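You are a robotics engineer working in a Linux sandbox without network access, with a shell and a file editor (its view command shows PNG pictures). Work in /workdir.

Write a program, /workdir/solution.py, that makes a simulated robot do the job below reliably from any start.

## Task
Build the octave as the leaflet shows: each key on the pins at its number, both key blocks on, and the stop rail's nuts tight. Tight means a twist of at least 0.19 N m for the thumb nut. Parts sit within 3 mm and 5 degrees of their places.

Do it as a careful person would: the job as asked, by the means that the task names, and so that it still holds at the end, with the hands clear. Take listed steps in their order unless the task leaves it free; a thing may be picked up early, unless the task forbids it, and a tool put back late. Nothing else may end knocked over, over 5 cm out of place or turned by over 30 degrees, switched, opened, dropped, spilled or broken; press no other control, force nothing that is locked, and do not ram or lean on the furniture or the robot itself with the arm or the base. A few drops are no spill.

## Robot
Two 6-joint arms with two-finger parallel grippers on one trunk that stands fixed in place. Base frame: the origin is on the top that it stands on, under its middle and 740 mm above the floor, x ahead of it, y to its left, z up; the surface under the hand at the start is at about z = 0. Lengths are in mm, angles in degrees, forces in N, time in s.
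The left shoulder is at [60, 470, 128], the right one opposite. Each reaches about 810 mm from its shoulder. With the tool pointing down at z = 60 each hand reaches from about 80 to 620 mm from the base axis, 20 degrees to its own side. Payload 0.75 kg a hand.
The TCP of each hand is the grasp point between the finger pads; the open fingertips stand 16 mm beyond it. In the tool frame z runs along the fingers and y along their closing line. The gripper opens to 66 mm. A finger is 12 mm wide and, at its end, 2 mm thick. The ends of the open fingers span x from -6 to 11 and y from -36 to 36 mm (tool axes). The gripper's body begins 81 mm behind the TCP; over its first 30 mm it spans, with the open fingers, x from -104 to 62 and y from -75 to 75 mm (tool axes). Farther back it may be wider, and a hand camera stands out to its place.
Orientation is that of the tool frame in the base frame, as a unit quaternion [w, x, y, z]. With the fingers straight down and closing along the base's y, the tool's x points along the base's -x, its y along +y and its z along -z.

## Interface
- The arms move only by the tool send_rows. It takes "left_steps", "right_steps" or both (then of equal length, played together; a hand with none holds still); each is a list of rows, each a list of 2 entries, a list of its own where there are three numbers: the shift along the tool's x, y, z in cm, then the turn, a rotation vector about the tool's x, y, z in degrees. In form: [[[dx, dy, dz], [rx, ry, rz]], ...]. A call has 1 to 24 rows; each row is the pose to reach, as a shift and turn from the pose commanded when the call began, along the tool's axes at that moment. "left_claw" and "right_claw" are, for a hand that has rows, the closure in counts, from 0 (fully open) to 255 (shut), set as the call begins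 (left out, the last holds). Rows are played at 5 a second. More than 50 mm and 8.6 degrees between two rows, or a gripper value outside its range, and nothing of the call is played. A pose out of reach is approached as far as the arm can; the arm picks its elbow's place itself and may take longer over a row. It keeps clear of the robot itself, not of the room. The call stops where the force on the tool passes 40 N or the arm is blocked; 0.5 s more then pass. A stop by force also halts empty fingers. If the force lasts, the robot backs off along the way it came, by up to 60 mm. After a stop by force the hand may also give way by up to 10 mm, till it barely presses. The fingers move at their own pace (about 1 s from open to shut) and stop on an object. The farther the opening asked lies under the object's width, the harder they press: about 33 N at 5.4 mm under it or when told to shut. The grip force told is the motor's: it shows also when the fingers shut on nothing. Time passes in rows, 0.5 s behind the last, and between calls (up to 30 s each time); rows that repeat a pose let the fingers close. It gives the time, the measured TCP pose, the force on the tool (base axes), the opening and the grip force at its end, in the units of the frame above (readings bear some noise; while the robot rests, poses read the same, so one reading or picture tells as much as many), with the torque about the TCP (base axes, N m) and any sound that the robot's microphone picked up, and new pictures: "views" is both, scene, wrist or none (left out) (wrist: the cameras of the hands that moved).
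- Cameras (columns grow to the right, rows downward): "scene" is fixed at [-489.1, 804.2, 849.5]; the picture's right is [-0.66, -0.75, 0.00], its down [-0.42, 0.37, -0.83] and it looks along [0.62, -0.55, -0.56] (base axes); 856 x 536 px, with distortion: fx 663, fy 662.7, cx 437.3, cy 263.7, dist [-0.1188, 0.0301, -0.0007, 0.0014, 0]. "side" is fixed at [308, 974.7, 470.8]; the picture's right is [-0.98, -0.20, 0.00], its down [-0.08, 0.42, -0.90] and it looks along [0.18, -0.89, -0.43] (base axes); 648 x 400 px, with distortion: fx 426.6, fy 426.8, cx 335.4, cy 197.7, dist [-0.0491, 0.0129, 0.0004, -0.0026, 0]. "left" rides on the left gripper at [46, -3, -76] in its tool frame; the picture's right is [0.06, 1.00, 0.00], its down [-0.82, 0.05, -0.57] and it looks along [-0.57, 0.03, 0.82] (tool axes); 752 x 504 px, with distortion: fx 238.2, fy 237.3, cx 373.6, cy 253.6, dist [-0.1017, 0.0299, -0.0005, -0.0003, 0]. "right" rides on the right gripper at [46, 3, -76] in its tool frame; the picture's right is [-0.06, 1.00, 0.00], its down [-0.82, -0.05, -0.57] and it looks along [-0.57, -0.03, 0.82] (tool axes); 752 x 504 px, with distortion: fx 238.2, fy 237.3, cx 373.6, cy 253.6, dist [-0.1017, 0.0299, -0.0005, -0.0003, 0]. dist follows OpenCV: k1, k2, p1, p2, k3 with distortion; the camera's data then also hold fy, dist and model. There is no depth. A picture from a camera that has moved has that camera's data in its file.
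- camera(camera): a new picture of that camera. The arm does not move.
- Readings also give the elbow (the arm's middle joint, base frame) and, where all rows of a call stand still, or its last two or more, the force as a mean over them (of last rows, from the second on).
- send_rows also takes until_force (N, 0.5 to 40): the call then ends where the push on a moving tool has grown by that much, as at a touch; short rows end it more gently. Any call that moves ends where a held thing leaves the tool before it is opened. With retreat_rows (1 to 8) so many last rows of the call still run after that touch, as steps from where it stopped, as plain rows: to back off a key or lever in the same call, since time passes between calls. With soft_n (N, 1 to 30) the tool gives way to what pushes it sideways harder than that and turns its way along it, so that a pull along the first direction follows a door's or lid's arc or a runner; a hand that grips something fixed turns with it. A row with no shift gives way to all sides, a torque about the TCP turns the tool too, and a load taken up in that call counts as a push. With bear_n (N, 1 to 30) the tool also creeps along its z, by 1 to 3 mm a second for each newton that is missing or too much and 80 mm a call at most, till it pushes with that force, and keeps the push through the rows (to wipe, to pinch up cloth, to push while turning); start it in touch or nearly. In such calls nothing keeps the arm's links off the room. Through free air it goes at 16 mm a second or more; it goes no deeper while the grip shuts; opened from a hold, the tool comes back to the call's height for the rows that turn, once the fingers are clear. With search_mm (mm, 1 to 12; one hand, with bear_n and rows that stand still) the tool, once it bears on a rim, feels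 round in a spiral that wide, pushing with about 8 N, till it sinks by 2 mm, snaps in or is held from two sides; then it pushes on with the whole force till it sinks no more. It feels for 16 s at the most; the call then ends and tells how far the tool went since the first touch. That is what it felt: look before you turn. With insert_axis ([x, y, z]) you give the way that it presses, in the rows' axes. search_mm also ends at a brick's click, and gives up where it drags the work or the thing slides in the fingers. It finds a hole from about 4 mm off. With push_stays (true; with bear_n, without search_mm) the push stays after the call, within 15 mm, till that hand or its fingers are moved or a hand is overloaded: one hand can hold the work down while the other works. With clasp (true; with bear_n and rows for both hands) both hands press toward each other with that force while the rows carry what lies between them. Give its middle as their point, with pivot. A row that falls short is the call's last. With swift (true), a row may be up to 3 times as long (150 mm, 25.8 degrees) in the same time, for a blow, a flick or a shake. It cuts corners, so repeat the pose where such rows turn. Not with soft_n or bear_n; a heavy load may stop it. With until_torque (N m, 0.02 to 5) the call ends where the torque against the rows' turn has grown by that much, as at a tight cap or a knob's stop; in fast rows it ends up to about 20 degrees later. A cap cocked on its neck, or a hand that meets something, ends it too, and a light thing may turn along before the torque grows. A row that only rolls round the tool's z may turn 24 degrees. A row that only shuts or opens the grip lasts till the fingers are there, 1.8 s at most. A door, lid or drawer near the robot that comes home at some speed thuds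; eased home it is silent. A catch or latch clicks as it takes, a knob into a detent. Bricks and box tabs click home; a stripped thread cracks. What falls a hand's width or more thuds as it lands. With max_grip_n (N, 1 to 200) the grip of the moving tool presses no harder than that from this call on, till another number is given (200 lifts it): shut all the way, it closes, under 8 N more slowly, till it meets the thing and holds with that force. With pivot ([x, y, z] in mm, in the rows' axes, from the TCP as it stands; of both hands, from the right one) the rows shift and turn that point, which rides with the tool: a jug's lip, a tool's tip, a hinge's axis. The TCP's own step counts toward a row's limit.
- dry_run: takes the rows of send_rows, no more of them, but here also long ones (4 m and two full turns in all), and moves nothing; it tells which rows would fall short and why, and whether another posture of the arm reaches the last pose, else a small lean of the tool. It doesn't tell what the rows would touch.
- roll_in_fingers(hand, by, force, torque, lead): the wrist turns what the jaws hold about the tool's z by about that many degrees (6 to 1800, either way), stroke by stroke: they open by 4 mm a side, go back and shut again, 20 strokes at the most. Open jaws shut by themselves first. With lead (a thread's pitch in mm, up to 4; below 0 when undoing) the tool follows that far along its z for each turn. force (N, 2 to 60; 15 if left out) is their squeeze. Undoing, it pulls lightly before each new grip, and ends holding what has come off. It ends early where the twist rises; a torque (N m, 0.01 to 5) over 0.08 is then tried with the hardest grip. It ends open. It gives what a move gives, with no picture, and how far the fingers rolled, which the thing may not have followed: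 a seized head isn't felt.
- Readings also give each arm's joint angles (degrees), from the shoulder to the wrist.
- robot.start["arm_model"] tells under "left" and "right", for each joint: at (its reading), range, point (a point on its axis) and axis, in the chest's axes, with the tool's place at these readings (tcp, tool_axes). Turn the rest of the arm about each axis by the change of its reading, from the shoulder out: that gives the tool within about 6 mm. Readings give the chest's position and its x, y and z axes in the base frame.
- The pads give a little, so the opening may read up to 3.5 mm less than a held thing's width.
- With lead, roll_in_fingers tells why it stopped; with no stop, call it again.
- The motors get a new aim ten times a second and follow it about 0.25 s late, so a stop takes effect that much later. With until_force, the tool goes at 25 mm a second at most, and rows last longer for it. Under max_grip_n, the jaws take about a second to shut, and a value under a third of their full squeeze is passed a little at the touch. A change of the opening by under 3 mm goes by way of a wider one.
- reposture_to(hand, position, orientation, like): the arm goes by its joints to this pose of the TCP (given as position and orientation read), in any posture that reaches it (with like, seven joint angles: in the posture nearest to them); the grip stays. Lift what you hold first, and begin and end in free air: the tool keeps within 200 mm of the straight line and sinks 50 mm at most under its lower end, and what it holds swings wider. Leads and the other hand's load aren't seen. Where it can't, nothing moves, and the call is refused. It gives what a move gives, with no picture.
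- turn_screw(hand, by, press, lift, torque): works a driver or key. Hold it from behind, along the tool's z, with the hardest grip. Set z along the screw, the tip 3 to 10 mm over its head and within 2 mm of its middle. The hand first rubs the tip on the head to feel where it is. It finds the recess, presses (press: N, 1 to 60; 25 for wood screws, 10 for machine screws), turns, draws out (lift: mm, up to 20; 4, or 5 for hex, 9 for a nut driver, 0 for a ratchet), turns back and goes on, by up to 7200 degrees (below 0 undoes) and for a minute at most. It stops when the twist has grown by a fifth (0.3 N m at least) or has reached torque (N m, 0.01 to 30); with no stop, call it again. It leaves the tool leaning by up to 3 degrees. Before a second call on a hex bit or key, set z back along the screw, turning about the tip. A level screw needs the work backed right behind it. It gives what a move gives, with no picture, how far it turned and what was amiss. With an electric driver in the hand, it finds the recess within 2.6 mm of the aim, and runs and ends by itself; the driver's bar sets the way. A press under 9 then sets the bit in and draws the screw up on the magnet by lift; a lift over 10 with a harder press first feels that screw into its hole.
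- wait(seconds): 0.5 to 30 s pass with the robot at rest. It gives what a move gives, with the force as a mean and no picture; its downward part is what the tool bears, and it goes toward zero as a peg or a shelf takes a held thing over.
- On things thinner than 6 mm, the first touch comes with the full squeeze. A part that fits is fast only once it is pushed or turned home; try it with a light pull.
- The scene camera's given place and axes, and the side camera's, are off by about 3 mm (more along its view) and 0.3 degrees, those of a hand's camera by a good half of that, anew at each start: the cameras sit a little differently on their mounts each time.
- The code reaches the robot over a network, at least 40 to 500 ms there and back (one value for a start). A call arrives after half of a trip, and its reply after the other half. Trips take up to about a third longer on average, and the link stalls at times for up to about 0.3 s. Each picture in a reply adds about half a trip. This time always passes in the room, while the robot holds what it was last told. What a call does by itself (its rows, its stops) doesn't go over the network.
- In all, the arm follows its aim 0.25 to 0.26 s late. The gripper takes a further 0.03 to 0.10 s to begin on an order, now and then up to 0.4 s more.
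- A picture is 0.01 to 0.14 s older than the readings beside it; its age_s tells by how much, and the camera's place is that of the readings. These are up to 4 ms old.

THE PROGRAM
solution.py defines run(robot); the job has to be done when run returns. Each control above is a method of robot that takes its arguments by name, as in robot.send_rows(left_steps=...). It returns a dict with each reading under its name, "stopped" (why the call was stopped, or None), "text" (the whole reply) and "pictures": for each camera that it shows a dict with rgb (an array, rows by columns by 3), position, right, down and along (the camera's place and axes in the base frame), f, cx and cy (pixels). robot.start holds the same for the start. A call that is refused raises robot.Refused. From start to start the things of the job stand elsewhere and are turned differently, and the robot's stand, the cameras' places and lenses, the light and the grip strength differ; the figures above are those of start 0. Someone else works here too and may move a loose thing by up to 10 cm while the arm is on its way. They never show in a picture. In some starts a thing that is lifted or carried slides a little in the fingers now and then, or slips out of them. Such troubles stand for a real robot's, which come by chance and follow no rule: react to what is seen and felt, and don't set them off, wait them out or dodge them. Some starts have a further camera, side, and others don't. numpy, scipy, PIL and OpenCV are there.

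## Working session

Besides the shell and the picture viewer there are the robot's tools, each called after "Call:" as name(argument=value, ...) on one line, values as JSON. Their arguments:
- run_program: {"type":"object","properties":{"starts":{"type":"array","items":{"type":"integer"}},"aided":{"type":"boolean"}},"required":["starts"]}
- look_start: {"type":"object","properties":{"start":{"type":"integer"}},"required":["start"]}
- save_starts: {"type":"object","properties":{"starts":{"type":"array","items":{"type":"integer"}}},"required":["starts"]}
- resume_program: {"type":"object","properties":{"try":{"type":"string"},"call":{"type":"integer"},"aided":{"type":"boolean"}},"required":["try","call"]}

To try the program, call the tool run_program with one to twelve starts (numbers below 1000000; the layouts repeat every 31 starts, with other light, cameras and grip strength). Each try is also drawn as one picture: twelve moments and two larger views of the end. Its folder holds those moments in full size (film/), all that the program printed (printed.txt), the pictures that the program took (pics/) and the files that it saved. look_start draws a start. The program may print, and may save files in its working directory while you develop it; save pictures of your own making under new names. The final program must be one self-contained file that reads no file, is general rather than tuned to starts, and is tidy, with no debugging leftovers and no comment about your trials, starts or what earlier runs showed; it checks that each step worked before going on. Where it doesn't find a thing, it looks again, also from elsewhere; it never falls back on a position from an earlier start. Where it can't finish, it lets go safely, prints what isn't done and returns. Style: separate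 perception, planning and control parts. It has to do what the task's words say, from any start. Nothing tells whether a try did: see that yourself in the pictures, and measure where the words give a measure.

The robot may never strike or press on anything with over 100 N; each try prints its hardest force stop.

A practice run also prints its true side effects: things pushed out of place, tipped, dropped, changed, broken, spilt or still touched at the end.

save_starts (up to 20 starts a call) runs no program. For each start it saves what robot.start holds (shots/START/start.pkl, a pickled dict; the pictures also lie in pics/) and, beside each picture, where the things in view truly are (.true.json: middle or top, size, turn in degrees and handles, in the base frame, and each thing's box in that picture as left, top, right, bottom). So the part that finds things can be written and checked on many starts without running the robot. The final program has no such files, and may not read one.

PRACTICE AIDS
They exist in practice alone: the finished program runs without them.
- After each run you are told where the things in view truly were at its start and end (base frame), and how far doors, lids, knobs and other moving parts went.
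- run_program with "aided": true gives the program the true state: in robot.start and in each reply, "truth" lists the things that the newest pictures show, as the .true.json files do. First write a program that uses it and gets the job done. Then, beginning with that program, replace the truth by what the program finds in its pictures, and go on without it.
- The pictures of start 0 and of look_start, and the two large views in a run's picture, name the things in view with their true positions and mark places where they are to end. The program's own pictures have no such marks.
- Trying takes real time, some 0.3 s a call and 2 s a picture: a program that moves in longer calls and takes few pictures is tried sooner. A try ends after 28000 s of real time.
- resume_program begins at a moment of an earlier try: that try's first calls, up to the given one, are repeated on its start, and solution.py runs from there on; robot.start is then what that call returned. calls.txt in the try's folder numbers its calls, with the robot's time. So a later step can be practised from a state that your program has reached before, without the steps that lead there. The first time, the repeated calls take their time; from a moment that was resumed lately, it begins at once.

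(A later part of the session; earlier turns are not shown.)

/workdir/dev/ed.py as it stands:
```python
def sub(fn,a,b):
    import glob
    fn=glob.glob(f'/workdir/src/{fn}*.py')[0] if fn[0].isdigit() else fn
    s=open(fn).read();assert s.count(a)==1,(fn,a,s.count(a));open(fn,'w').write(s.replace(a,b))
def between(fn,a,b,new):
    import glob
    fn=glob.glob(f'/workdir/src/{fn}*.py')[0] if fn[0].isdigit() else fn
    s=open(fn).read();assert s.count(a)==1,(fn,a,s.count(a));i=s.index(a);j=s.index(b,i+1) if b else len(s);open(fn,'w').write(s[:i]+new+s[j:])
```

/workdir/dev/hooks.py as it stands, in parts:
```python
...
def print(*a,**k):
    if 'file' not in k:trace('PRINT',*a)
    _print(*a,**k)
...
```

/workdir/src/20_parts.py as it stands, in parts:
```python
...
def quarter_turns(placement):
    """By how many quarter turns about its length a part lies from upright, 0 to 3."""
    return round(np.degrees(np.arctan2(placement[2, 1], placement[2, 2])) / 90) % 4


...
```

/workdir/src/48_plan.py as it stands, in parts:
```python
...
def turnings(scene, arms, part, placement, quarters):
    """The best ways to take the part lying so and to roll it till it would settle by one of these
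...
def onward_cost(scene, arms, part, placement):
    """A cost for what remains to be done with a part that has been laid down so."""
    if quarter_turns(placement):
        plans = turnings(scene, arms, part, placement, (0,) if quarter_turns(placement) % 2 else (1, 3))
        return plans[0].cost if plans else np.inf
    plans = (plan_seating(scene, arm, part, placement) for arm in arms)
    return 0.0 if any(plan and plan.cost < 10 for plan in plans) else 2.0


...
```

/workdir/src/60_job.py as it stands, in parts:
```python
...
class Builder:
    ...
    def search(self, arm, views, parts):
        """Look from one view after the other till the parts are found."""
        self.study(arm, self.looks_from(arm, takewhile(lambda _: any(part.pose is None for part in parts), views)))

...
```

```bash
cd /workdir; cat dev/hooks.py; echo ------; cat dev/skip.py; echo ------; cat dev/x3.py; echo -----; cat dev/resume.py; echo -----; cat dev/core.py; cat dev/tr.sh; cat build.sh
```

```text
# ---- development hooks ----
import pickle as _pk, time as _time, traceback as _tb
np.set_printoptions(suppress=True,precision=2,linewidth=200)
_LOG=[];_N=[0];_T0=_time.time();_B=[None];_TR=open('trace.txt','w')
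def _dump():_pk.dump(_LOG,open('log.pkl','wb'))
def note(kind,**kw):_LOG.append(dict(kind=kind,**kw))
def trace(*a):
    b=_B[0];print(f"[c{b.link.count} p{_N[0]-1} t{b.link.readings['t']:.0f}]",*a,file=_TR,flush=True)
def _state():
    b=_B[0];s=b.scene
    return dict(frame=s.frame,parts=[(p.pose,p.last_seen,p.seat) for p in s.parts],walls=(s.walls.right,s.walls.back),load=b.load and (b.load.arm.side,s.parts.index(b.load.part),b.load.in_hand),
      arms=[(a.offsets,a.mount,a.given_mount,a.aim,a.friction.values.copy(),a.friction.doubt.copy()) for a in b.arms],active=b.active and b.active.side,call=b.link.count)
_pf=Arm.picture_from
def _picture_from(self,data,joints,opening):
    p=_pf(self,data,joints,opening)
    if '_id' not in data:
        data['_id']=_N[0];_N[0]+=1;fn=f"im{data['_id']:03d}_{self.side}.png";cv2.imwrite(fn,np.ascontiguousarray(data['rgb'][:,:,::-1]))
        note('pic',file=fn,id=data['_id'],side=self.side,data={k:v for k,v in data.items() if k not in('rgb','truth')},joints=joints,opening=opening,camera=p.camera,tool=p.tool,t=self.link.readings['t'],call=self.link.count,state=_state(),truth=self.link.truth)
    p.id=data['_id'];return p
Arm.picture_from=_picture_from
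_call=Link.call;Link.count=0;Link.truth=None
def _c(self,name,**a):
    r=_call(self,name,**a);self.count+=1;note('call',name=name,args=a,n=self.count,reply={k:v for k,v in r.items() if k not in('pictures','truth')})
    extra=[k for k in r if k not in('t','text','truth') and not k.startswith(('left_','right_','chest','stopped','pictures')) and 'allow a turn' not in k]
    if (r['stopped'] and 'torque grew' not in r['stopped']) or extra:trace('REPLY',name,r['stopped'],{k:r[k] for k in extra})
    return r
Link.call=_c
def _p(self,c):
    self.count+=1;r=self.robot.camera(camera=c);self.truth=r.get('truth');return r['pictures'][c]
Link.picture=_p
_learn=Friction.learn
def _l(self,g,d,s):
    note('lag',who=id(self),g=g,d=d,s=s,lead=self.lead(g,d));_learn(self,g,d,s)
Friction.learn=_l
_init=Builder.__init__
def _i(self,robot):_B[0]=self;note('start',start={k:robot.start[k] for k in('arm_model','chest position')});_init(self,robot)
Builder.__init__=_i
def _wrap(cls,name,before=None,after=None):
    f=getattr(cls,name) if cls else globals()[name]
    def g(*a,**k):
        if before:before(*a,**k)
        r=f(*a,**k)
        if after:after(r,*a,**k)
        return r
    setattr(cls,name,g) if cls else globals().__setitem__(name,g)
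_LAST={}
_wrap(None,'best_fit',after=lambda r,*a,**k:_LAST.__setitem__('best',r))
_wrap(None,'fit_shape',after=lambda r,*a,**k:_LAST.__setitem__('fit',r))
_fs=lambda f:f"{f.seen}/{f.share:.2f}"
_xy=lambda T:None if T is None else to_twist(T)[[0,1,2]].round(1).tolist()+[round(yaw_of(T),1)]
def _gd(g):
    tip=apply(g,(2.5,0,16));return f"x{tip[0]:.0f} z{tip[2]:.1f} cam{yaw_of(g):.0f} zdir{g[:3,2]}"
def _ck(b,part):
    trace('=====',part.name,_xy(part.pose));note('checkpoint',part=part.name,state=_state());_dump()
_wrap(Builder,'build',before=_ck)
_wrap(None,'plan_move',after=lambda r,*a:trace('plan',r and (r.arm.side,round(float(r.cost),1),_gd(r.grip),_xy(r.spot))))
_wrap(Scene,'track',after=lambda r,s,part,p:trace('track',r,_fs(_LAST['best']),_xy(_LAST['best'].pose)))
_wrap(Scene,'track_load',before=lambda s,l,p:_LAST.__setitem__('ih',l.in_hand),after=lambda r,s,l,p:trace('  load',r,_fs(_LAST['best']),'slid',to_twist(inv(_LAST['ih'])@l.in_hand),l.arm.opening()))
_wrap(Scene,'find_frame',before=lambda s,*a:_LAST.__setitem__('fr',s.frame),after=lambda r,s,*a:_LAST.__setitem__('ff',f"frame {r} {_fs(_LAST['fit'])} moved {to_twist(inv(_LAST['fr'])@s.frame)[[0,1,5]]}"))
def _ol(r,b):
    e=min((to_twist(inv(s)@r) for s in b.load.part.seats),key=lambda e:abs(e[5]));trace('  rel',e,_LAST['ff'],'F',b.load.arm.reading('ft_force'))
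_wrap(Builder,'observe_load',after=_ol)
_wrap(Builder,'lower',after=lambda r,b,s,h,w=():trace('lowered',h,r,'wobbled' if w else ''))
_wrap(Scene,'discover',before=lambda s,p:_LAST.__setitem__('miss',s.missing()),after=lambda r,s,p:trace('found',[(q.name,_xy(q.pose)) for q in _LAST['miss'] if q.pose is not None],round(s.walls.right),round(s.walls.back)))
_wrap(None,'calibrate',after=lambda r,arms,*a:trace('calib',_xy(r[0]),r[1][-6:],[x.offsets for x in arms]))
_wrap(Scene,'find_seated',after=lambda r,s,part,pics:trace('SEAT',part.name,len(pics),_fs(_LAST['best']),to_twist(inv(s.frame@part.seat)@_LAST['best'].pose),_LAST['ff']))
_wrap(Builder,'stroke',after=lambda r,b,n,d,st,tq,f:trace('stroke',tq,r,round(b.active.wrist()),b.active.opening(),b.active.reading('gripper_force'),b.active.reading('wrist_torque')[2]))
_wrap(None,'either_way',after=lambda r,sh,pics,*a:_LAST.__setitem__('ew',[(f.seen,round(float(f.share),2),round(float(end_share(f)),2),round(yaw_of(f.pose))) for f in r]))
_wrap(Scene,'examine',after=lambda r,s,sh,pl,pics:trace('examine','block' if sh is BLOCK else 'key',_xy(pl),r,_LAST.get('ew') if sh is BLOCK else ''))
_print=print
def print(*a,**k):
    if 'file' not in k:trace('PRINT',*a)
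    _print(*a,**k)
_run=run
def run(robot):
    try:_run(robot)
    except Exception:trace(_tb.format_exc());raise
    finally:trace('end, real',round(_time.time()-_T0));_dump()
------


# ---- experiment: carry on after failures; starts from 62 on skip the keys ----
import os as _os,re as _re
_m=_re.search(r'start(\d+)',_os.getcwd());_START=int(_m.group(1)) if _m else -1
ATTEMPTS=4
def _run2(self):
    trace('cwd',_os.getcwd())
    self.calibrate()
    for arm in self.arms[::-1]:
        self.search(arm, viewpoints(arm), [part for part in self.scene.parts if part.side == arm.side])
    fails=0
    for part in self.scene.parts[12 if _START>=900 else 0:]:
        try:self.build(part)
        except Trouble as t:
            print('GAVE UP',t);fails+=1
            if self.load or fails>2:return
    self.park()
Builder.run=_run2
------


# ---- experiment: how dropped parts land ----
import os as _os,re as _re
_START=int(_re.search(r'start(\d+)',_os.getcwd())[1])
def _run3(self):
    rng=np.random.default_rng(_START);S=self.scene
    self.calibrate()
    for arm in self.arms[::-1]:
        self.search(arm, viewpoints(arm)[:8], [part for part in S.parts if part.side == arm.side])
    chosen=[S.parts[i] for i in(14,12,*sorted(rng.choice(6,2,replace=False)),*sorted(6+rng.choice(6,2,replace=False)),13,15,16)]
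    for part in chosen:
        if part.pose is None:continue
        try:
            plan=plan_move(S,self.arms,part)
            if plan is None or plan.slide:continue
            arm=plan.arm;part.pose=plan.source;self.use(arm);self.grasp(arm,part,plan.grip);self.take_up()
            target=shift(z=20)@plan.spot if plan.seat is None else S.frame@shift(z=max(part.entry+12,STUD_TOP+6-plan.seat[2,3]))@plan.seat
            route=arm.route(plan_way(S,arm,arm.within_reach(self.load.tool_for(target)),self.load),160.)
            cut=min(len(route)-2,int(rng.integers(5,12)) if part.number else 6)
            T=[arm.kinematics.forward(j) for j in route]
            arm.move(*T[2:cut:3],T[cut],settle=False)
            where=arm.tool()@self.load.in_hand
            arm.move(*T[cut+1:cut+4],opening=66,contact=True);self.load=None
            note('drop',part=S.parts.index(part),where=where,pic=_N[0]);trace('DROP',part.name,_xy(where))
            arm.look()
            for p in self.looks_from(arm,[hand_pose(*where[:2,3],200,yaw_of(where)+y)@shift(20) for y in(90,-90)]):
                near=sorted(self.link.truth or [],key=lambda t:norm(np.array(t['centre'][:2])-where[:2,3]))[:3]
                trace('   ',[(t['name'][-9:],t['centre'],t.get('tilt'),t['yaw']) for t in near])
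        except Trouble as t:
            print(t)
            if self.active:
                try:self.recover(part)
                except Trouble:pass
        _dump()
Builder.run=_run3
-----


# ---- resume from a picture of an earlier try: FROM=(run, picture id), body(builder) ----
def _resumed(robot):
    import types
    L=_pk.load(open(f'/workdir/runs/{FROM[0]}/log.pkl','rb'))
    i=[k for k,e in enumerate(L) if e['kind']=='pic' and e['id']==FROM[1]][0];st=L[i]['state']
    last=[e for e in L[:i] if e['kind']=='call'][-1]['reply']
    s0=_pk.load(open('/workdir/shots/0/start.pkl','rb'))
    first=[e for e in L if e['kind']=='start']
    if first:s0.update(first[0]['start'])
    robot.start=s0
    b=Builder(robot);b.link.readings=last;b.link.count=st['call'];_N[0]=FROM[1]+1;S=b.scene
    S.frame=st['frame'];S.walls.right,S.walls.back=st['walls']
    for p,(x,y,z) in zip(S.parts,st['parts']):
        if z is not None:S.set_seat(p,z)
        p.pose,p.last_seen=x,y
    for a,v in zip(b.arms,st['arms']):
        a.offsets,a.mount,a.given_mount,a.aim,a.friction.values,a.friction.doubt=v
        if a.side==st['active']:b.active=a
    if st['load']:b.load=Load(b.arms[st['load'][0]=='right'],S.parts[st['load'][1]],st['load'][2])
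    body(b)
_run=_resumed
-----
import glob,pickle,os
for _f in sorted(glob.glob('/workdir/src/*.py')):exec(compile(open(_f).read(),_f,'exec'))
np.set_printoptions(suppress=True,precision=2,linewidth=200)
class FakeRobot:
    def __init__(s,n):s.start=pickle.load(open(f'/workdir/shots/{n}/start.pkl','rb'))
def loadrun(run):
    run=glob.glob(f'/workdir/runs/{run}*')[0] if not os.path.isdir(run) else run
    L=pickle.load(open(run+'/log.pkl','rb'))
    class P(dict):
        def __missing__(s,i):
            d=[e for e in L if e['kind']=='pic' and e['id']==i][0];data=dict(d['data'],rgb=cv2.imread(f"{run}/{d['file']}")[:,:,::-1].copy())
            p=Picture(data,d['camera'],finger_shape(round(d["opening"])).body(d['tool']));p.tool=d['tool'];p.source=(data,d['joints'],d['opening']);p.meta=d;p.id=i;s[i]=p;return p
    return L,P()
def overlay(pic,fits=(),s=2,box=None,gamma=1):
    im=cv2.resize((255*(pic.rgb/255)**gamma).astype(np.uint8),None,fx=s,fy=s,interpolation=cv2.INTER_CUBIC)
    for f in fits:
        if isinstance(f,tuple):ms,T=[Matches(f[0],f[1],pic,1.5,*f[2:])],f[1]
        else:ms,T=[m for m in f.matches if m.picture.rgb is pic.rgb or np.array_equal(m.picture.rgb,pic.rgb)],f.pose
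        for m in ms:
            for a,h in zip(pic.pixels(apply(T,m.points)),m.hits(T)):cv2.circle(im,(int(((a[0]+.5)*s-.5)*16),int(((a[1]+.5)*s-.5)*16)),16,(255,0,255) if h else (0,255,255),-1,cv2.LINE_AA,4)
    if box:im=im[int(box[1]*s):int(box[3]*s),int(box[0]*s):int(box[2]*s)]
    im=np.ascontiguousarray(im);cv2.putText(im,str(getattr(pic,'id','')),(3,im.shape[0]-5),0,.5,(255,255,0),1);return im
def plane(pic,T,O,A,B,a0,a1,b0,b1,sc,grid=10,gamma=1):
    a=np.arange(a0,a1,1/sc);b=np.arange(b1,b0,-1/sc);AA,BB=np.meshgrid(a,b)
    im=(255*(np.clip(pic.sample(pic.pixels(apply(T,np.array(O,float)+AA[...,None]*np.array(A,float)+BB[...,None]*np.array(B,float)))),0,255)/255)**gamma).astype(np.uint8)
    if grid:
      for x in range(int(np.ceil(a0)),int(a1)):
        if x%grid==0:j=int(round((x-a0)*sc));im[::4,j]=(0,255,255);cv2.putText(im,str(x),(j+2,12),0,.4,(255,0,255),1)
      for y in range(int(b0)+1,int(b1)+1):
        if y%grid==0:j=int(round((b1-y)*sc));im[j,::4]=(0,255,255);cv2.putText(im,str(y),(2,j-2),0,.4,(255,0,255),1)
    return im
def sheet(rows,fn='/workdir/v/a.png'):
    R=[]
    for r in rows:
        h=max(i.shape[0] for i in r);R.append(np.hstack([np.pad(i,((0,h-i.shape[0]+3),(0,3),(0,0))) for i in r]))
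    w=max(i.shape[1] for i in R);cv2.imwrite(fn,np.vstack([np.pad(i,((0,0),(0,w-i.shape[1]),(0,0))) for i in R])[:,:,::-1])
def restore(st,start=0):
    R=FakeRobot(start);l=Link(R);W=Walls();arms=[Arm(l,x,W) for x in('left','right')];S=Scene([a.kinematics.shoulder for a in arms],W)
    S.frame=st['frame'];W.right,W.back=st['walls']
    for p,(a,b,c) in zip(S.parts,st['parts']):
        if c is not None:S.set_seat(p,c)
        p.pose,p.last_seen=a,b
    for a,v in zip(arms,st['arms']):a.offsets,a.mount,a.given_mount=v[:3]
    return S,arms
def plot(x,ys,title='',W=250,H=220,lim=None):
    im=np.full((H,W,3),255,np.uint8);x=np.array(x,float);ys=np.array(ys,float).reshape(-1,len(x));lo,hi=lim or (ys.min()-1e-3,ys.max()+1e-3)
    X=30+(x-x.min())/(np.ptp(x)+1e-6)*(W-36);f=lambda y:H-16-(y-lo)/(hi-lo)*(H-34)
    for v in np.linspace(lo,hi,6):cv2.line(im,(28,int(f(v))),(W,int(f(v))),(215,215,215));cv2.putText(im,f'{v:.2f}'[:5],(0,int(f(v))+3),0,.32,(0,0,0))
    for y,c in zip(ys,((0,0,255),(255,0,0),(0,150,0))):
        pts=np.c_[X,f(y)].astype(np.int32);cv2.polylines(im,[pts],False,c)
        for p in pts:cv2.circle(im,tuple(map(int,p)),2,c,-1)
    cv2.putText(im,title,(40,11),0,.4,(0,0,0));cv2.putText(im,f'{x.min():.1f}',(25,H-3),0,.35,(0,0,0));cv2.putText(im,f'{x.max():.1f}',(W-42,H-3),0,.35,(0,0,0));return im
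#!/bin/bash
# tr.sh RUN FROM-PATTERN [lines]
grep -v -E "calib|found \[\]" /workdir/runs/$1/trace.txt | sed -n "/$2/,\$p" | head -${3:-60} | sed -e 's/\[c[0-9]* /[/' -e 's/ t[0-9]*\]/]/' -e 's/  */ /g' -e 's/\b0\././g' -e 's/frame True//' -e 's/True/T/g' | cut -c1-${4:-150}
#!/bin/bash
# build.sh [extra files]: the sources plus development files
cd /workdir; cat src/*.py "$@" > solution.py; python3 -c "import ast;ast.parse(open('solution.py').read())"
```

```bash
cd /workdir; cat /tmp/k.txt | cut -c1-400; sed -n 230,513p src/20_parts.py
```

```text
0 left thumb nut q 2 [ 687. -572.] gap 50 FAIL r c10.9 w26 pick30 ->[ 660. -540.] roll180 put30 (8s) | r c9.8 w26 pick36 ->[ 660. -540.] roll180 put36 (9s) | r c9.8 w26 pick36 ->[ 660. -540.] roll180 put36 (10s) | r c9.8 w26 pick36 ->[ 660. -540.] roll180 put36 (8s) | r c9.8 w26 pick36 ->[ 660. -540.] roll180 put36 (9s)
1 left thumb nut q 2 [ 643. -508.] gap 50 FAIL r c10.2 w26 pick36 ->[ 630. -540.] roll180 put36 (13s) | r c9.8 w26 pick36 ->[ 630. -540.] roll180 put36 (11s) | r c9.8 w26 pick36 ->[ 630. -540.] roll180 put36 (9s) | r c9.8 w26 pick36 ->[ 630. -540.] roll180 put36 (10s) | r c9.8 w26 pick36 ->[ 630. -540.] roll180 put36 (10s)
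    faces = [unit((z0 - z1, 0, x1 - x0)) for (x0, z0), (x1, z1) in zip(profile, profile[1:])]
    for (x0, z0), (x1, z1), face in zip(profile, profile[1:], faces):
        for sign in (1, -1):
            ends = (x0, sign * half, z0), (x1, sign * half, z1)
            if face[2] > 0.5:
                shape.edge(*ends, face, (0, sign, 0), ANY_TONE, 4.0 if face[2] == 1 else 2.0)
            else:
                shape.skyline(*ends, face, (0, sign, 0))
    for (x, z), before, after in zip(profile[1:], faces, faces[1:]):
        shape.skyline((x, -half, z), (x, half, z), before, after, 2.0)
    for sign in (1, -1):
        shape.edge((-72.5, sign * half, 0), (72.5, sign * half, 0), (0, sign, 0), -UP, DARKER, 5, weight=0.5)
        shape.edge((sign * 72.5, -half, 0), (sign * 72.5, half, 0), (sign, 0, 0), -UP, DARKER, 3, weight=0.5)
    return shape


def toppled_block(up):
    shape = Shape()
    shape.solids = BLOCK.solids
    shape.profile(BLOCK_PROFILE + BLOCK_PROFILE[:2], -19.7, 19.7, up, ANY_TONE, ANY_TONE)
    return shape


def rail_shape():
    shape = Shape()
    shape.box((-120, -7, 0), (120, 7, RAIL_HEIGHT))
    shape.rim(-120, 120, -6.9, 6.9, RAIL_HEIGHT, ANY_TONE, "lr")
    shape.rim(-120, 120, -6.9, 6.9, RAIL_HEIGHT, ANY_TONE, "fb", 1.5)
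    for sign in (1, -1):
        shape.ring(sign * STUD_Y, 0, RAIL_HEIGHT, 3.05, DARKER, 12, weight=1.5)
    return shape


def toppled_rail(up):
    shape = Shape()
    shape.solids = RAIL.solids
    shape.profile(RAIL_PROFILE + RAIL_PROFILE[:2], -6.9, 6.9, up, ANY_TONE, ANY_TONE)
    return shape


def nut_shape():
    shape = Shape()
    shape.solids.append(Solid(prism_corners(0, 0, 12.8, 0, NUT_HEIGHT, 12)))
    shape.ring(0, 0, NUT_HEIGHT, 12.6, ANY_TONE, 40)
    shape.ring(0, 0, NUT_HEIGHT - RIM_HEIGHT, 12.7, ANY_TONE, 30, foot=True, weight=0.6)
    shape.ring(0, 0, NUT_HEIGHT, 3.05, ANY_TONE, 20, weight=1.5)
    return shape


def toppled_nut(up):
    """A nut that lies with its hub upward or stands on its rim."""
    hub_up, shape = Shape(), Shape()
    hub_up.solids = [Solid(prism_corners(0, 0, 12.8, 0, RIM_HEIGHT, 12)), Solid(prism_corners(0, 0, 7.2, 0, NUT_HEIGHT))]
    hub_up.ring(0, 0, RIM_HEIGHT, 12.6, ANY_TONE, 40)
    hub_up.ring(0, 0, 0, 12.7, ANY_TONE, 30, foot=True, weight=0.6)
    hub_up.ring(0, 0, NUT_HEIGHT, 7.0, ANY_TONE, 16, weight=0.3)
    hub_up.ring(0, 0, NUT_HEIGHT, 3.05, ANY_TONE, 20, weight=1.5)
    shape.include(hub_up, FLIPPED)
    if abs(up[2]) < 0.5:
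        shape.ring(0, 0, NUT_HEIGHT, 12.6, ANY_TONE, 40)
        shape.rod(0, 0, NUT_HEIGHT - RIM_HEIGHT, NUT_HEIGHT, 12.6, 1.5)
    return shape


def pin_solids():
    """The pins, dowels and studs that stand on the frame."""
    pins = [(balance_pin_x(n), stick_y(n), 1.8, BALANCE_PIN_TOP) for n in KEYS]
    pins += [(*front_pin(n), 1.6, FRONT_PIN_TOP) for n in KEYS]
    for y in (STUD_Y, -STUD_Y):
        pins += [(STUD_X, y, 2.5, STUD_TOP), (BLOCK_X - 42.5, y, 4, DOWEL_TOP), (BLOCK_X + 42.5, y, 4, DOWEL_TOP)]
    return [Solid(box_corners((x - r, y - r, BOARD_TOP), (x + r, y + r, top))) for x, y, r, top in pins]


@lru_cache(maxsize=None)
def finger_shape(opening):
    """Both fingers and the bar that they slide on, in the tool's axes."""
    shape = Shape()
    tip = [(7.3, 0, 16), (-2.1, 0, 16), (7.3, 3, 16), (-2.1, 3, 16)]
    blade = tip + [(-24, 6.2, -45), (-21, 6.2, -62), (19, 4, -39), (19, 25, -39), (-12, 25, -60)]
    knuckle = [(x, y, z) for x, z in ((20, -39), (27, -46), (30, -55), (22, -63), (-19, -62)) for y in (4.5, 25)]
    carriage = [(x, y, z) for x, y, z in ((22, 5, -60), (22, 24, -60), (-19, 6, -60), (-19, 24, -60),
                                          (27, 5, -80), (27, 30, -80), (-19, 6.5, -80), (-19, 30, -80))]
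    shape.box((-19, -55, -81), (12, 55, -72.5))
    for sign in (1, -1):
        def place(points):
            return (np.array(points, float) + (0, opening / 2, 0)) * (1, sign, 1)
        shape.solids += [Solid(place(points)) for points in (blade, knuckle, carriage)]
        toward_camera = unit((1, 0, -1))
        shape.edge(*place([(6.5, 0.08, 16), (-1.5, 0.04, 16)]), toward_camera, (0, -sign, 0), DARKER, 1.2)
        shape.edge(*place([(-2.15, 0.04, 16), (-24.05, 6.21, -45)]), toward_camera, (0, -sign, 0), DARKER, 2.5)
        shape.edge(*place([(7.25, 4.21, 16), (14.6, 17.19, -18)]), toward_camera, (0, sign, 0), DARKER, 2)
    return shape


def key_seat(number):
    return shift(0, stick_y(number), KEY_BED)


FRAME, PINS = frame_shape(), pin_solids()
KEY_SHAPES = {number: key_shape(number) for number in KEYS}
BLOCK, RAIL, NUT = block_shape(), rail_shape(), nut_shape()
TABLE = Solid(box_corners((-300, -900, -50), (1000, 900, 0)))
HAND_BODY = [Solid(box_corners(low, high)) for low, high in (
    ((-104, -75, -111), (62, 75, -81)), ((25, -25, -110), (80, 25, -63)),
    ((-122, -35, -170), (-30, 35, -105)), ((-45, -45, -240), (45, 45, -111)))]


def hand_pose(x, y, z, yaw=0.0, lean=0.0):
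    """Fingers down; at yaw 0 the camera is on the side of -x and looks toward +x.
    A positive lean swings the fingers toward the camera's side."""
    return flat(x, y, yaw, z) @ turn("y", 180 + lean)


def grip_pose(x, z, yaw, lean, tilt=0.0, centred=False):
    """The tool's pose on a part with the fingertips at x and z; centred puts the tool's axis there."""
    return shift(x, 0, z) @ turn("x", tilt) @ hand_pose(0, 0, 0, yaw, lean) @ shift(0 if centred else -2.5, 0, -16)


def end_grips(x, z):
    """Grips near both ends of a long part, with the hand leaning out beyond the end."""
    return [(lean / 20, turn("z", end) @ grip_pose(x, z, yaw, lean * sign))
            for lean in (15, 30, 40, 50) for end in (0, 180) for yaw, sign in ((0, 1), (180, -1))]


def face_grips(quarter, middle, depth, xs, leans=(0, -20, 20)):
    """Grips from above on a long part that lies so many quarter turns from upright,
    with the fingertips so far over the middle of its cross-section."""
    return [(abs(x - xs[0]) / 25 + abs(lean) / 12,
             shift(z=middle) @ turn("x", -90 * quarter) @ grip_pose(x, depth + abs(lean) / 20, yaw, lean))
            for x in xs for lean in leans for yaw in (0, 180)]


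def button_grips(slants):
    """Grips on the ends of a key's button, with the hand slanting so far toward one of the key's flanks."""
    grips = []
    for slant, yaw in product(slants, (90, -90)):
        cos, sin = np.cos(np.radians(slant)), np.sin(np.radians(slant))
        tip = shift(11, np.sign(slant) * min(4.7 * cos - 4.5 * abs(sin), 0.0), STICK_TOP + 0.3 + 4.7 * abs(sin))
        grips.append((abs(slant) / 60, tip @ turn("x", -slant) @ grip_pose(0, 0, yaw, 0)))
    return grips


def quarter_turns(placement):
    """By how many quarter turns about its length a part lies from upright, 0 to 3."""
    return round(np.degrees(np.arctan2(placement[2, 1], placement[2, 2])) / 90) % 4


def stands_plainly(placement):
    """Whether a part stands on its foot on the table."""
    return placement[2, 2] > 0.999 and abs(placement[2, 3]) < 5


def is_plain(grip):
    """Whether a grip takes a part from its top and by its flanks."""
    return abs(grip[1, 1]) > 0.8 and grip[2, 2] < 0


class Part:
    """A loose part.

    place is its pose on the frame, and turns are the yaws that leave it looking the same.
    entry is the height over its place at which it meets its pins, and play the misalignment
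    allowed there (x and y in mm, yaw in degrees). grips are tool poses on the part, each with
    a cost; fetch_grips serve only to carry it nearer, slide_grips to draw it over the table,
    and righting_grips to turn it over. slants are those, in degrees, from which it settles
    on its foot and on its flank.
    """

    def __init__(self, name, shape, toppled, side, width, place, entry, play, slants, grips, fetch_grips, righting_grips,
                 slide_grips=(), turns=(0,)):
        self.name, self.shape, self.side, self.width = name, shape, side, width
        self._shapes = [shape] + [toppled(turn("x", 90 * quarter)[2, :3].round()) for quarter in (1, 2, 3)]
        low, high = self.corners(np.eye(4)).min(0), self.corners(np.eye(4)).max(0)
        self.middle, self.length = (low + high) / 2, high[0] - low[0]
        self.turns = [turn("z", yaw) for yaw in turns]
        self.seats = [place @ turned for turned in self.turns]
        self.entry, self.play, self.slants = entry, np.array(play), slants
        self.grips = sorted(grips, key=lambda pair: pair[0])
        self.fetch_grips = sorted([*grips, *fetch_grips], key=lambda pair: pair[0])
        self.righting_grips, self.slide_grips = righting_grips, slide_grips
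        self.dead_ends = []
        self.number = None
        self.pose = None
        self.last_seen = None
        self.lost_at = None
        self.seat = None

    def seen_at(self, placement):
        self.pose = self.last_seen = self.lost_at = placement

    def shape_at(self, placement):
        """The shape with the edges that show when the part lies so."""
        return self._shapes[quarter_turns(placement)]

    def corners(self, placement):
        return apply(placement, np.concatenate([solid.corners for solid in self.shape_at(placement).solids]))

    def resting(self, roll):
        """The pose at which the part, rolled so far about its length, touches the table round the origin."""
        rolled = turn("x", roll) @ shift(z=-self.middle[2])
        return shift(z=-self.corners(rolled)[:, 2].min()) @ rolled

    def settled(self, placement):
        """Where the part comes to lie when it is let go at a slant on a level surface."""
        lying = levelled(placement) @ self.resting(90 * quarter_turns(placement))
        before, after = self.corners(placement), self.corners(lying)
        lowest = before[:, 2].argmin()
        return shift(*(before - after)[lowest, :2], before[lowest, 2]) @ lying

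    def rolled(self, placement, degrees):
        """The pose turned about the part's length."""
        return placement @ shift(*self.middle) @ turn("x", degrees) @ shift(*-self.middle)

    def width_in(self, grip):
        """How wide the part is between the fingertips of this grip."""
        if self.shape is NUT or is_plain(grip):
            return self.width
        line = np.linspace(-33, 33, 133)
        points = apply(grip, [(x, y, 14) for x in (-1, 6) for y in line]).reshape(2, -1, 3)
        inside = line[np.max([solid.depth(points).max(0) for solid in self.shape.solids], 0) > -0.3]
        return np.ptp(inside) if len(inside) else self.width


def key_part(number):
    spots = [(x, BUTTON_TOP) for x in (-3, 3, 9, 15, 21, 27)] + [(44, STICK_TOP)]
    spots += [(-45, 26.6), (-70, 26.6)] if number in NATURALS else []
    attitudes = [(abs(lean - 8) / 12, 180, lean) for lean in (-20, -10, 0, 8, 15, 21, 26, 30, 34)]
    attitudes += [(1 + abs(lean - 5) / 8, 0, lean) for lean in (-32, -26, -20, -13, -5, 5, 15)]
    grips = [(cost + abs(x - 12) / 25, grip_pose(x, top - 8 + abs(lean) / 25, yaw, lean))
             for x, top in spots for cost, yaw, lean in attitudes]
    righting = button_grips([sign * slant for sign in (1, -1) for slant in (35, 45, 52, 58, 64, 70)])
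    righting += face_grips(2, STICK_TOP / 2, 4, (11,))
    for quarter in (1, 3):
        righting += face_grips(quarter, BUTTON_TOP / 2, -2, (11,)) + face_grips(quarter, STICK_TOP / 2, -2, (44,))
    part = Part(f"key {number}", KEY_SHAPES[number], partial(toppled_key, number), "left" if number <= 6 else "right", 13,
                key_seat(number), BALANCE_PIN_TOP - KEY_BED, (0.8, 0.65, 0.18), ((0, 8, 16), (0, 20, 40)),
                grips, [(2 + cost, grip) for cost, grip in button_grips((0, 20, -20))], righting, end_grips(110, 14))
    part.number = number
    return part


def block_part(side, sign):
    """The grips for seating keep the block's square end in the camera's view."""
    def grips(spots, leans=(0, -10, 10, -20, 20, -30, 30)):
        return [(abs(x) / 15 + abs(lean) / 12, grip_pose(x, BLOCK_HEIGHT - 11, yaw, lean))
                for x, yaw in spots for lean in leans]
    righting = [grip for quarter, depth in ((1, 8), (2, 12), (3, 8))
                for grip in face_grips(quarter, BLOCK_HEIGHT / 2, depth, (0, -25, 25), (0, -20, 20, -35, 35))]
    return Part(f"{side} key block", BLOCK, toppled_block, side, 40, shift(BLOCK_X, sign * STUD_Y, BOARD_TOP),
                DOWEL_TOP - BOARD_TOP, (0.9, 0.7, 0.4), ((0, 26, 31), (0, 30, 40)),
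                grips([(-24, 0), (-12, 0), (0, 0), (12, 0), (24, 0), (18, 180), (28, 180)]),
                grips([(-28, 180), (-14, 180), (0, 180)]) + grips(product((-28, 0, 28), (0, 180)), (-40, 40)),
                righting, end_grips(64, 29))


def rail_part():
    """The grips for seating keep both of the rail's holes in the camera's view."""
    grips = [(abs(x + 55) / 20 + abs(lean + 10) / 12, grip_pose(x, 2.5 + abs(lean) / 15, 0, lean))
             for x in (-55, -68) for lean in (-34, -28, -20, -10, 0)]
    anywhere = [(1 + abs(x) / 40 + abs(lean) / 12 + abs(tilt) / 3, grip_pose(x, 3 + abs(lean) / 15 + abs(tilt) / 6, 0, lean, tilt))
                for x in (0, -50, 50) for lean in (-25, 0, 25) for tilt in (-20, -15, -9, 0, 9, 15, 20)]
    righting = [grip for quarter in (1, 2, 3) for grip in face_grips(quarter, RAIL_HEIGHT / 2, -0.5, (0, 50))]
    return Part("stop rail", RAIL, toppled_rail, "left", 14, flat(STUD_X, 0, 90, COLLAR_TOP), STUD_TOP - COLLAR_TOP,
                (0.5, 0.5, 0.15), ((0, 38), (0, 36)), grips, anywhere, righting, end_grips(108, 5), (0, 180))


def nut_part(side, sign):
    def grips(leans):
        return [(abs(lean) / 10, grip_pose(0, 2.5 + abs(lean) / 12, 0, lean, centred=True)) for lean in leans]
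    righting = [(abs(abs(lean) - 36) / 30, shift(z=NUT_HEIGHT - RIM_HEIGHT / 2) @ turn("x", -90 * quarter)
                 @ grip_pose(0, rise, yaw, lean) @ shift(z=beyond))
                for quarter, rise, beyond in ((1, 0, 4), (2, 1.5, 1.5), (3, 0, 4))
                for yaw in (90, -90) for lean in (0, -30, 30, -36, 36, -42, 42)]
    return Part(f"{side} thumb nut", NUT, toppled_nut, "right", 26, shift(STUD_X, sign * STUD_Y, NUT_SEAT),
                STUD_TOP - NUT_SEAT, (0.6, 0.6, 180), ((0, 6, 12), (0, 5, 10)),
                grips([0]), grips([10, 20, 30, -10, -20]), righting, turns=range(0, 360, 30))


def parts_in_order():
    sides = (("left", 1), ("right", -1))
    return [*map(key_part, KEYS), *(block_part(*side) for side in sides), rail_part(),
            *(nut_part(*side) for side in sides[::-1])]
```

```bash
cd /workdir; pkill -f p7.py; python3 - <<'E'
exec(open('dev/ed.py').read())
sub('48','''    if quarter_turns(placement):
        plans = turnings(scene, arms, part, placement, (0,) if quarter_turns(placement) % 2 else (1, 3))
        return plans[0].cost if plans else np.inf
''','''    if quarter_turns(placement):
        on_flank = quarter_turns(placement) % 2
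        plans = turnings(scene, arms, part, placement, (0,) if on_flank else (1, 3))
        return plans[0].cost + (0 if on_flank else 8) if plans else np.inf
''')
E
cat dev/p7.py; cd dev; (timeout 280 python3 p7.py n 0 1 4 > /tmp/k.txt 2>&1; timeout 280 python3 p7.py b 1 5 > /tmp/k2.txt 2>&1) & 
cd /workdir; grep -h calib runs/019*/trace.txt | awk 'NR%12==0' | cut -c1-140; sed -n 1,40p src/10_geometry.py
```

```text
from p1 import *
from p6 import go,travel
import sys
def rollof(T):return np.degrees(np.arctan2(T[2,1],T[2,2]))
def play(S,arms,p,out):
    for a in arms:a.q=a.kinematics.solve(hand_pose(330,a.outward*400,210));a.op=66
    for k in range(5):
        t=time.time();pl=plan_move(S,arms,p)
        if pl is None:out.append('NONE');return False
        a=pl.arm;n=[];T=pl.source@pl.grip
        d=f"{a.side[0]} c{pl.cost:.1f} w{p.width_in(pl.grip):.0f} pick{np.degrees(np.arccos(-T[2,2])):.0f}"
        if pl.seat is not None:out.append(d+' SEAT');return True
        U=pl.spot@pl.grip
        d+=f" ->{pl.spot[:2,3].round()} roll{rollof(pl.spot):.0f} put{np.degrees(np.arccos(-U[2,2])):.0f} ({time.time()-t:.0f}s)"
        try:
            p.pose=pl.source;a.op=p.width_in(pl.grip)+14;travel(S,a,hovering(pl.source,pl.grip),notes=n);go(a,T);load=Load(a,p,pl.grip,inv(pl.grip));p.pose=None
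            if not pl.slide:go(a,shift(z=30)@T);travel(S,a,shift(z=20)@U,load,n)
            go(a,U,hovering(pl.spot,pl.grip))
        except Trouble as e:n.append(f'TROUBLE {e}')
        out.append(d+''.join(' '+x for x in n));p.seen_at(p.settled(pl.spot))
    return False
if __name__=='__main__':
  kind=sys.argv[1]
  for s in map(int,sys.argv[2:]):
    S,arms=scene_from_truth(s%31);rng=np.random.default_rng(s)
    i=dict(k=rng.integers(12),b=rng.integers(12,14),r=14,n=rng.integers(15,17))[kind];p=S.parts[i]
    if p.pose is None:continue
    for q in S.parts[:i]:S.set_seat(q,q.seats[0])
    src=p.pose;seat=S.frame@p.seats[0];p.pose=None;O=S.obstacles()+S.surroundings()
    quarter=2 if kind=='n' else rng.choice([1,3,1,3,1,3,2])
    for _ in range(300):
        f=rng.uniform(-.2,.7);xy=src[:2,3]*(1-f)+seat[:2,3]*f+rng.normal(0,12,2)
        T=flat(*xy,yaw_of(src)+rng.normal(0,8))@p.resting(90*quarter)
        if gap(p.shape.body(T),O,5)>=0:break
    p.seen_at(T);out=[];ok=play(S,arms,p,out)
    print(s,p.name,'q',quarter,T[:2,3].round(),'gap',round(gap(p.shape.body(T),O,50)),'' if ok else 'FAIL',' | '.join(out),flush=True)
[c30 p11 t91] calib [390.8, -53.5, 0.0, 1.3] [0.26 0.25 0.17 0.16 0.24 0.36] [array([ 0.74,  0.23, -0.13, -1.84, -0.29,  0.23]), array([ 1.0
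[c30 p11 t82] calib [337.4, -54.4, 0.0, 1.9] [0.27 0.2  0.24 0.13 0.21 0.23] [array([ 1.57,  0.52, -0.15, -2.43, -2.53, -0.35]), array([-0.1
[c30 p11 t80] calib [400.4, 22.6, 0.0, -0.1] [0.15 0.22 0.17 0.12 0.09 0.27] [array([ 0.9 , -0.02,  0.5 , -2.78,  0.  ,  0.73]), array([-0.7
[c30 p11 t88] calib [386.3, -37.1, 0.0, -1.6] [0.22 0.55 0.32 0.28 0.15 0.61] [array([-0.41, -0.06, -0.45,  1.43, -0.61,  0.47]), array([-0.
[c30 p11 t83] calib [394.4, 14.9, 0.0, 3.8] [0.44 0.18 0.29 0.12 0.24 0.24] [array([ 0.42,  0.41, -0.04, -2.46,  1.01,  2.51]), array([ 0.88
[c30 p11 t85] calib [406.1, -38.8, 0.0, 0.3] [0.25 0.22 0.13 0.17 0.15 0.26] [array([-0.64,  0.13, -0.16,  0.57, -0.96,  1.86]), array([ 0.6
[c30 p11 t91] calib [362.3, -37.3, 0.0, -1.3] [0.37 0.69 0.31 0.25 0.19 0.45] [array([ 0.37, -0.25, -0.04, -0.07, -0.03, -1.76]), array([-1.
[c30 p11 t86] calib [344.3, -2.9, 0.0, 1.6] [0.33 0.51 0.29 0.19 0.18 0.2 ] [array([-0.41,  0.06, -0.71,  2.08, -1.69,  1.26]), array([ 1.19
[c30 p11 t81] calib [371.5, -44.0, 0.0, 5.7] [0.27 0.33 0.2  0.16 0.37 0.55] [array([-1.61, -0.41,  0.18,  3.99,  2.6 ,  2.27]), array([-0.9
[c30 p11 t82] calib [386.8, -39.7, 0.0, 1.0] [0.21 0.12 0.2  0.2  0.27 0.3 ] [array([ 0.68,  0.32, -0.53, -1.61,  1.54, -1.22]), array([ 0.9
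[c33 p11 t95] calib [299.4, 10.8, 0.0, -2.6] [0.35 0.21 0.24 0.15 0.15 0.17] [array([ 1.31,  0.93, -0.92, -3.6 ,  0.18, -0.9 ]), array([ 1.0
[c30 p11 t90] calib [394.6, -37.4, 0.0, -3.9] [0.4  0.25 0.24 0.27 0.2  0.17] [array([ 0.17,  0.06,  0.13, -0.98,  1.36,  1.51]), array([-0.
from copy import copy
from functools import lru_cache, partial
from itertools import chain, combinations, islice, product, takewhile

import numpy as np
import cv2
from scipy.optimize import least_squares
from scipy.spatial import ConvexHull
from scipy.spatial.transform import Rotation

# ----------------------------------------------------------------------------
# Geometry: poses are 4 x 4 matrices, lengths in mm
# ----------------------------------------------------------------------------

UP = np.array([0.0, 0.0, 1.0])
inv = np.linalg.inv
norm = np.linalg.norm


def pose(rotation, position):
    matrix = np.eye(4)
    matrix[:3, :3] = rotation
    matrix[:3, 3] = position
    return matrix


def shift(x=0.0, y=0.0, z=0.0):
    return pose(np.eye(3), (x, y, z))


def rotation_of(vector):
    return cv2.Rodrigues(np.asarray(vector, float))[0]


def rotation_vector(rotation):
    return Rotation.from_matrix(rotation[:3, :3]).as_rotvec()


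def turn(axis, degrees):
    return pose(rotation_of(np.eye(3)["xyz".index(axis)] * np.radians(degrees)), 0)
```

```bash
cd /workdir; cat dev/moved.py | head -30; grep -h -E "PRINT" runs/019*/trace.txt | sed -e 's/\[[^]]*\] PRINT//' -e 's/[0-9]\+/N/g' | sort | uniq -c | sort -rn | head -30; for r in runs/019*; do echo $r $(tail -1 $r/trace.txt); done
```

```text
from core import *
import sys
for run in sorted(sum([glob.glob(f'/workdir/runs/{a}*') for a in sys.argv[1:]],[])):
    L,P=loadrun(run);known=[];last=None
    for e in L:
        if e['kind']=='checkpoint':last=e['part']
        if e['kind']=='pic' and e['truth']:
            held=e['state']['load']
            for t in e['truth']:
                c=np.array(t['centre'])
                if 'frame' in t['name'] or c[2]>26:continue
                if not any(n==t['name'] and norm(c-k)<6 for n,k in known):
                    if last or e['id']>14:print(run[14:],'pic',e['id'],'t',round(e['t']),last,'NEW',t['name'],c,t['yaw'])
                    known.append((t['name'],c))
     12  key N: key N was not found
      4  left thumb nut: left thumb nut was not found
      4  key N: the left hand was stopped: stopped in row N (left hand): the held thing left the tool; the commanded pose is now the measured one
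      4  GAVE UP key N could not be put on
      3  stop rail: it is not where it was seen
      3  right key block: right key block was not found
      3  left thumb nut: it is not in the hand
      3  key N: the right hand was stopped: stopped in row N (right hand): the held thing left the tool; the commanded pose is now the measured one
      3  key N: it does not go onto its pins
      2  right thumb nut: it is not where it was seen
      2  right key block: the right hand was stopped: stopped in row N (right hand): the held thing left the tool; the commanded pose is now the measured one
      2  right key block: it is not where it was seen
      2  key N: it is not where it was seen
      2  GAVE UP left thumb nut could not be put on
      1  stop rail: the frame is not in sight
      1  stop rail: it does not sit right
      1  right thumb nut: the right hand was stopped: stopped in row N (right hand): the held thing left the tool; the commanded pose is now the measured one
      1  right thumb nut: right thumb nut was not found
      1  left thumb nut: it is not where it was seen
      1  GAVE UP stop rail could not be put on
      1  GAVE UP right thumb nut could not be put on
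      1  GAVE UP right key block could not be put on
runs/019_start109 [c657 p225 t1479] end, real 3097
runs/019_start110 [c622 p205 t1365] end, real 2959
runs/019_start111 [c810 p288 t1750] end, real 3441
runs/019_start112 [c929 p338 t2264] end, real 4202
runs/019_start113 [c966 p376 t2093] end, real 3671
runs/019_start114 [c679 p208 t1498] end, real 3333
runs/019_start116 [c739 p303 t1805] end, real 2955
runs/019_start117 [c598 p196 t1340] end, real 3080
runs/019_start118 [c1060 p398 t2540] end, real 4761
runs/019_start119 [c679 p228 t1486] end, real 3291
runs/019_start120 [c652 p213 t1362] end, real 3072
runs/019_start121 [c716 p247 t1636] end, real 3507
```

```bash
cd /workdir/dev; timeout 200 python3 moved.py 019_start109 019_start110 019_start114 019_start117 019_start119 019_start120 019_start121 | cut -c1-150 | head -40; grep -h "frame True" ../runs/019*/trace.txt | python3 -c "
import sys,re
for l in sys.stdin:
    m=re.search(r'moved \[([^\]]*)\]',l)
    v=[float(x) for x in m[1].split()]
    if max(abs(v[0]),abs(v[1]))>5:print(l.strip()[:200])
"
```

```text
019_start109 pic 159 t 838 right key block NEW key block [ 269. -301.   24.] 91.0
019_start110 pic 139 t 722 right key block NEW key block [ 304. -487.   24.] -50.0
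019_start110 pic 155 t 805 stop rail NEW key stop rail [266. 212.  24.] -177.0
019_start110 pic 156 t 814 stop rail NEW key stop rail [267. 208.   6.] -177.0
019_start119 pic 158 t 809 right key block NEW key block [ 330. -458.   24.] 81.0
```

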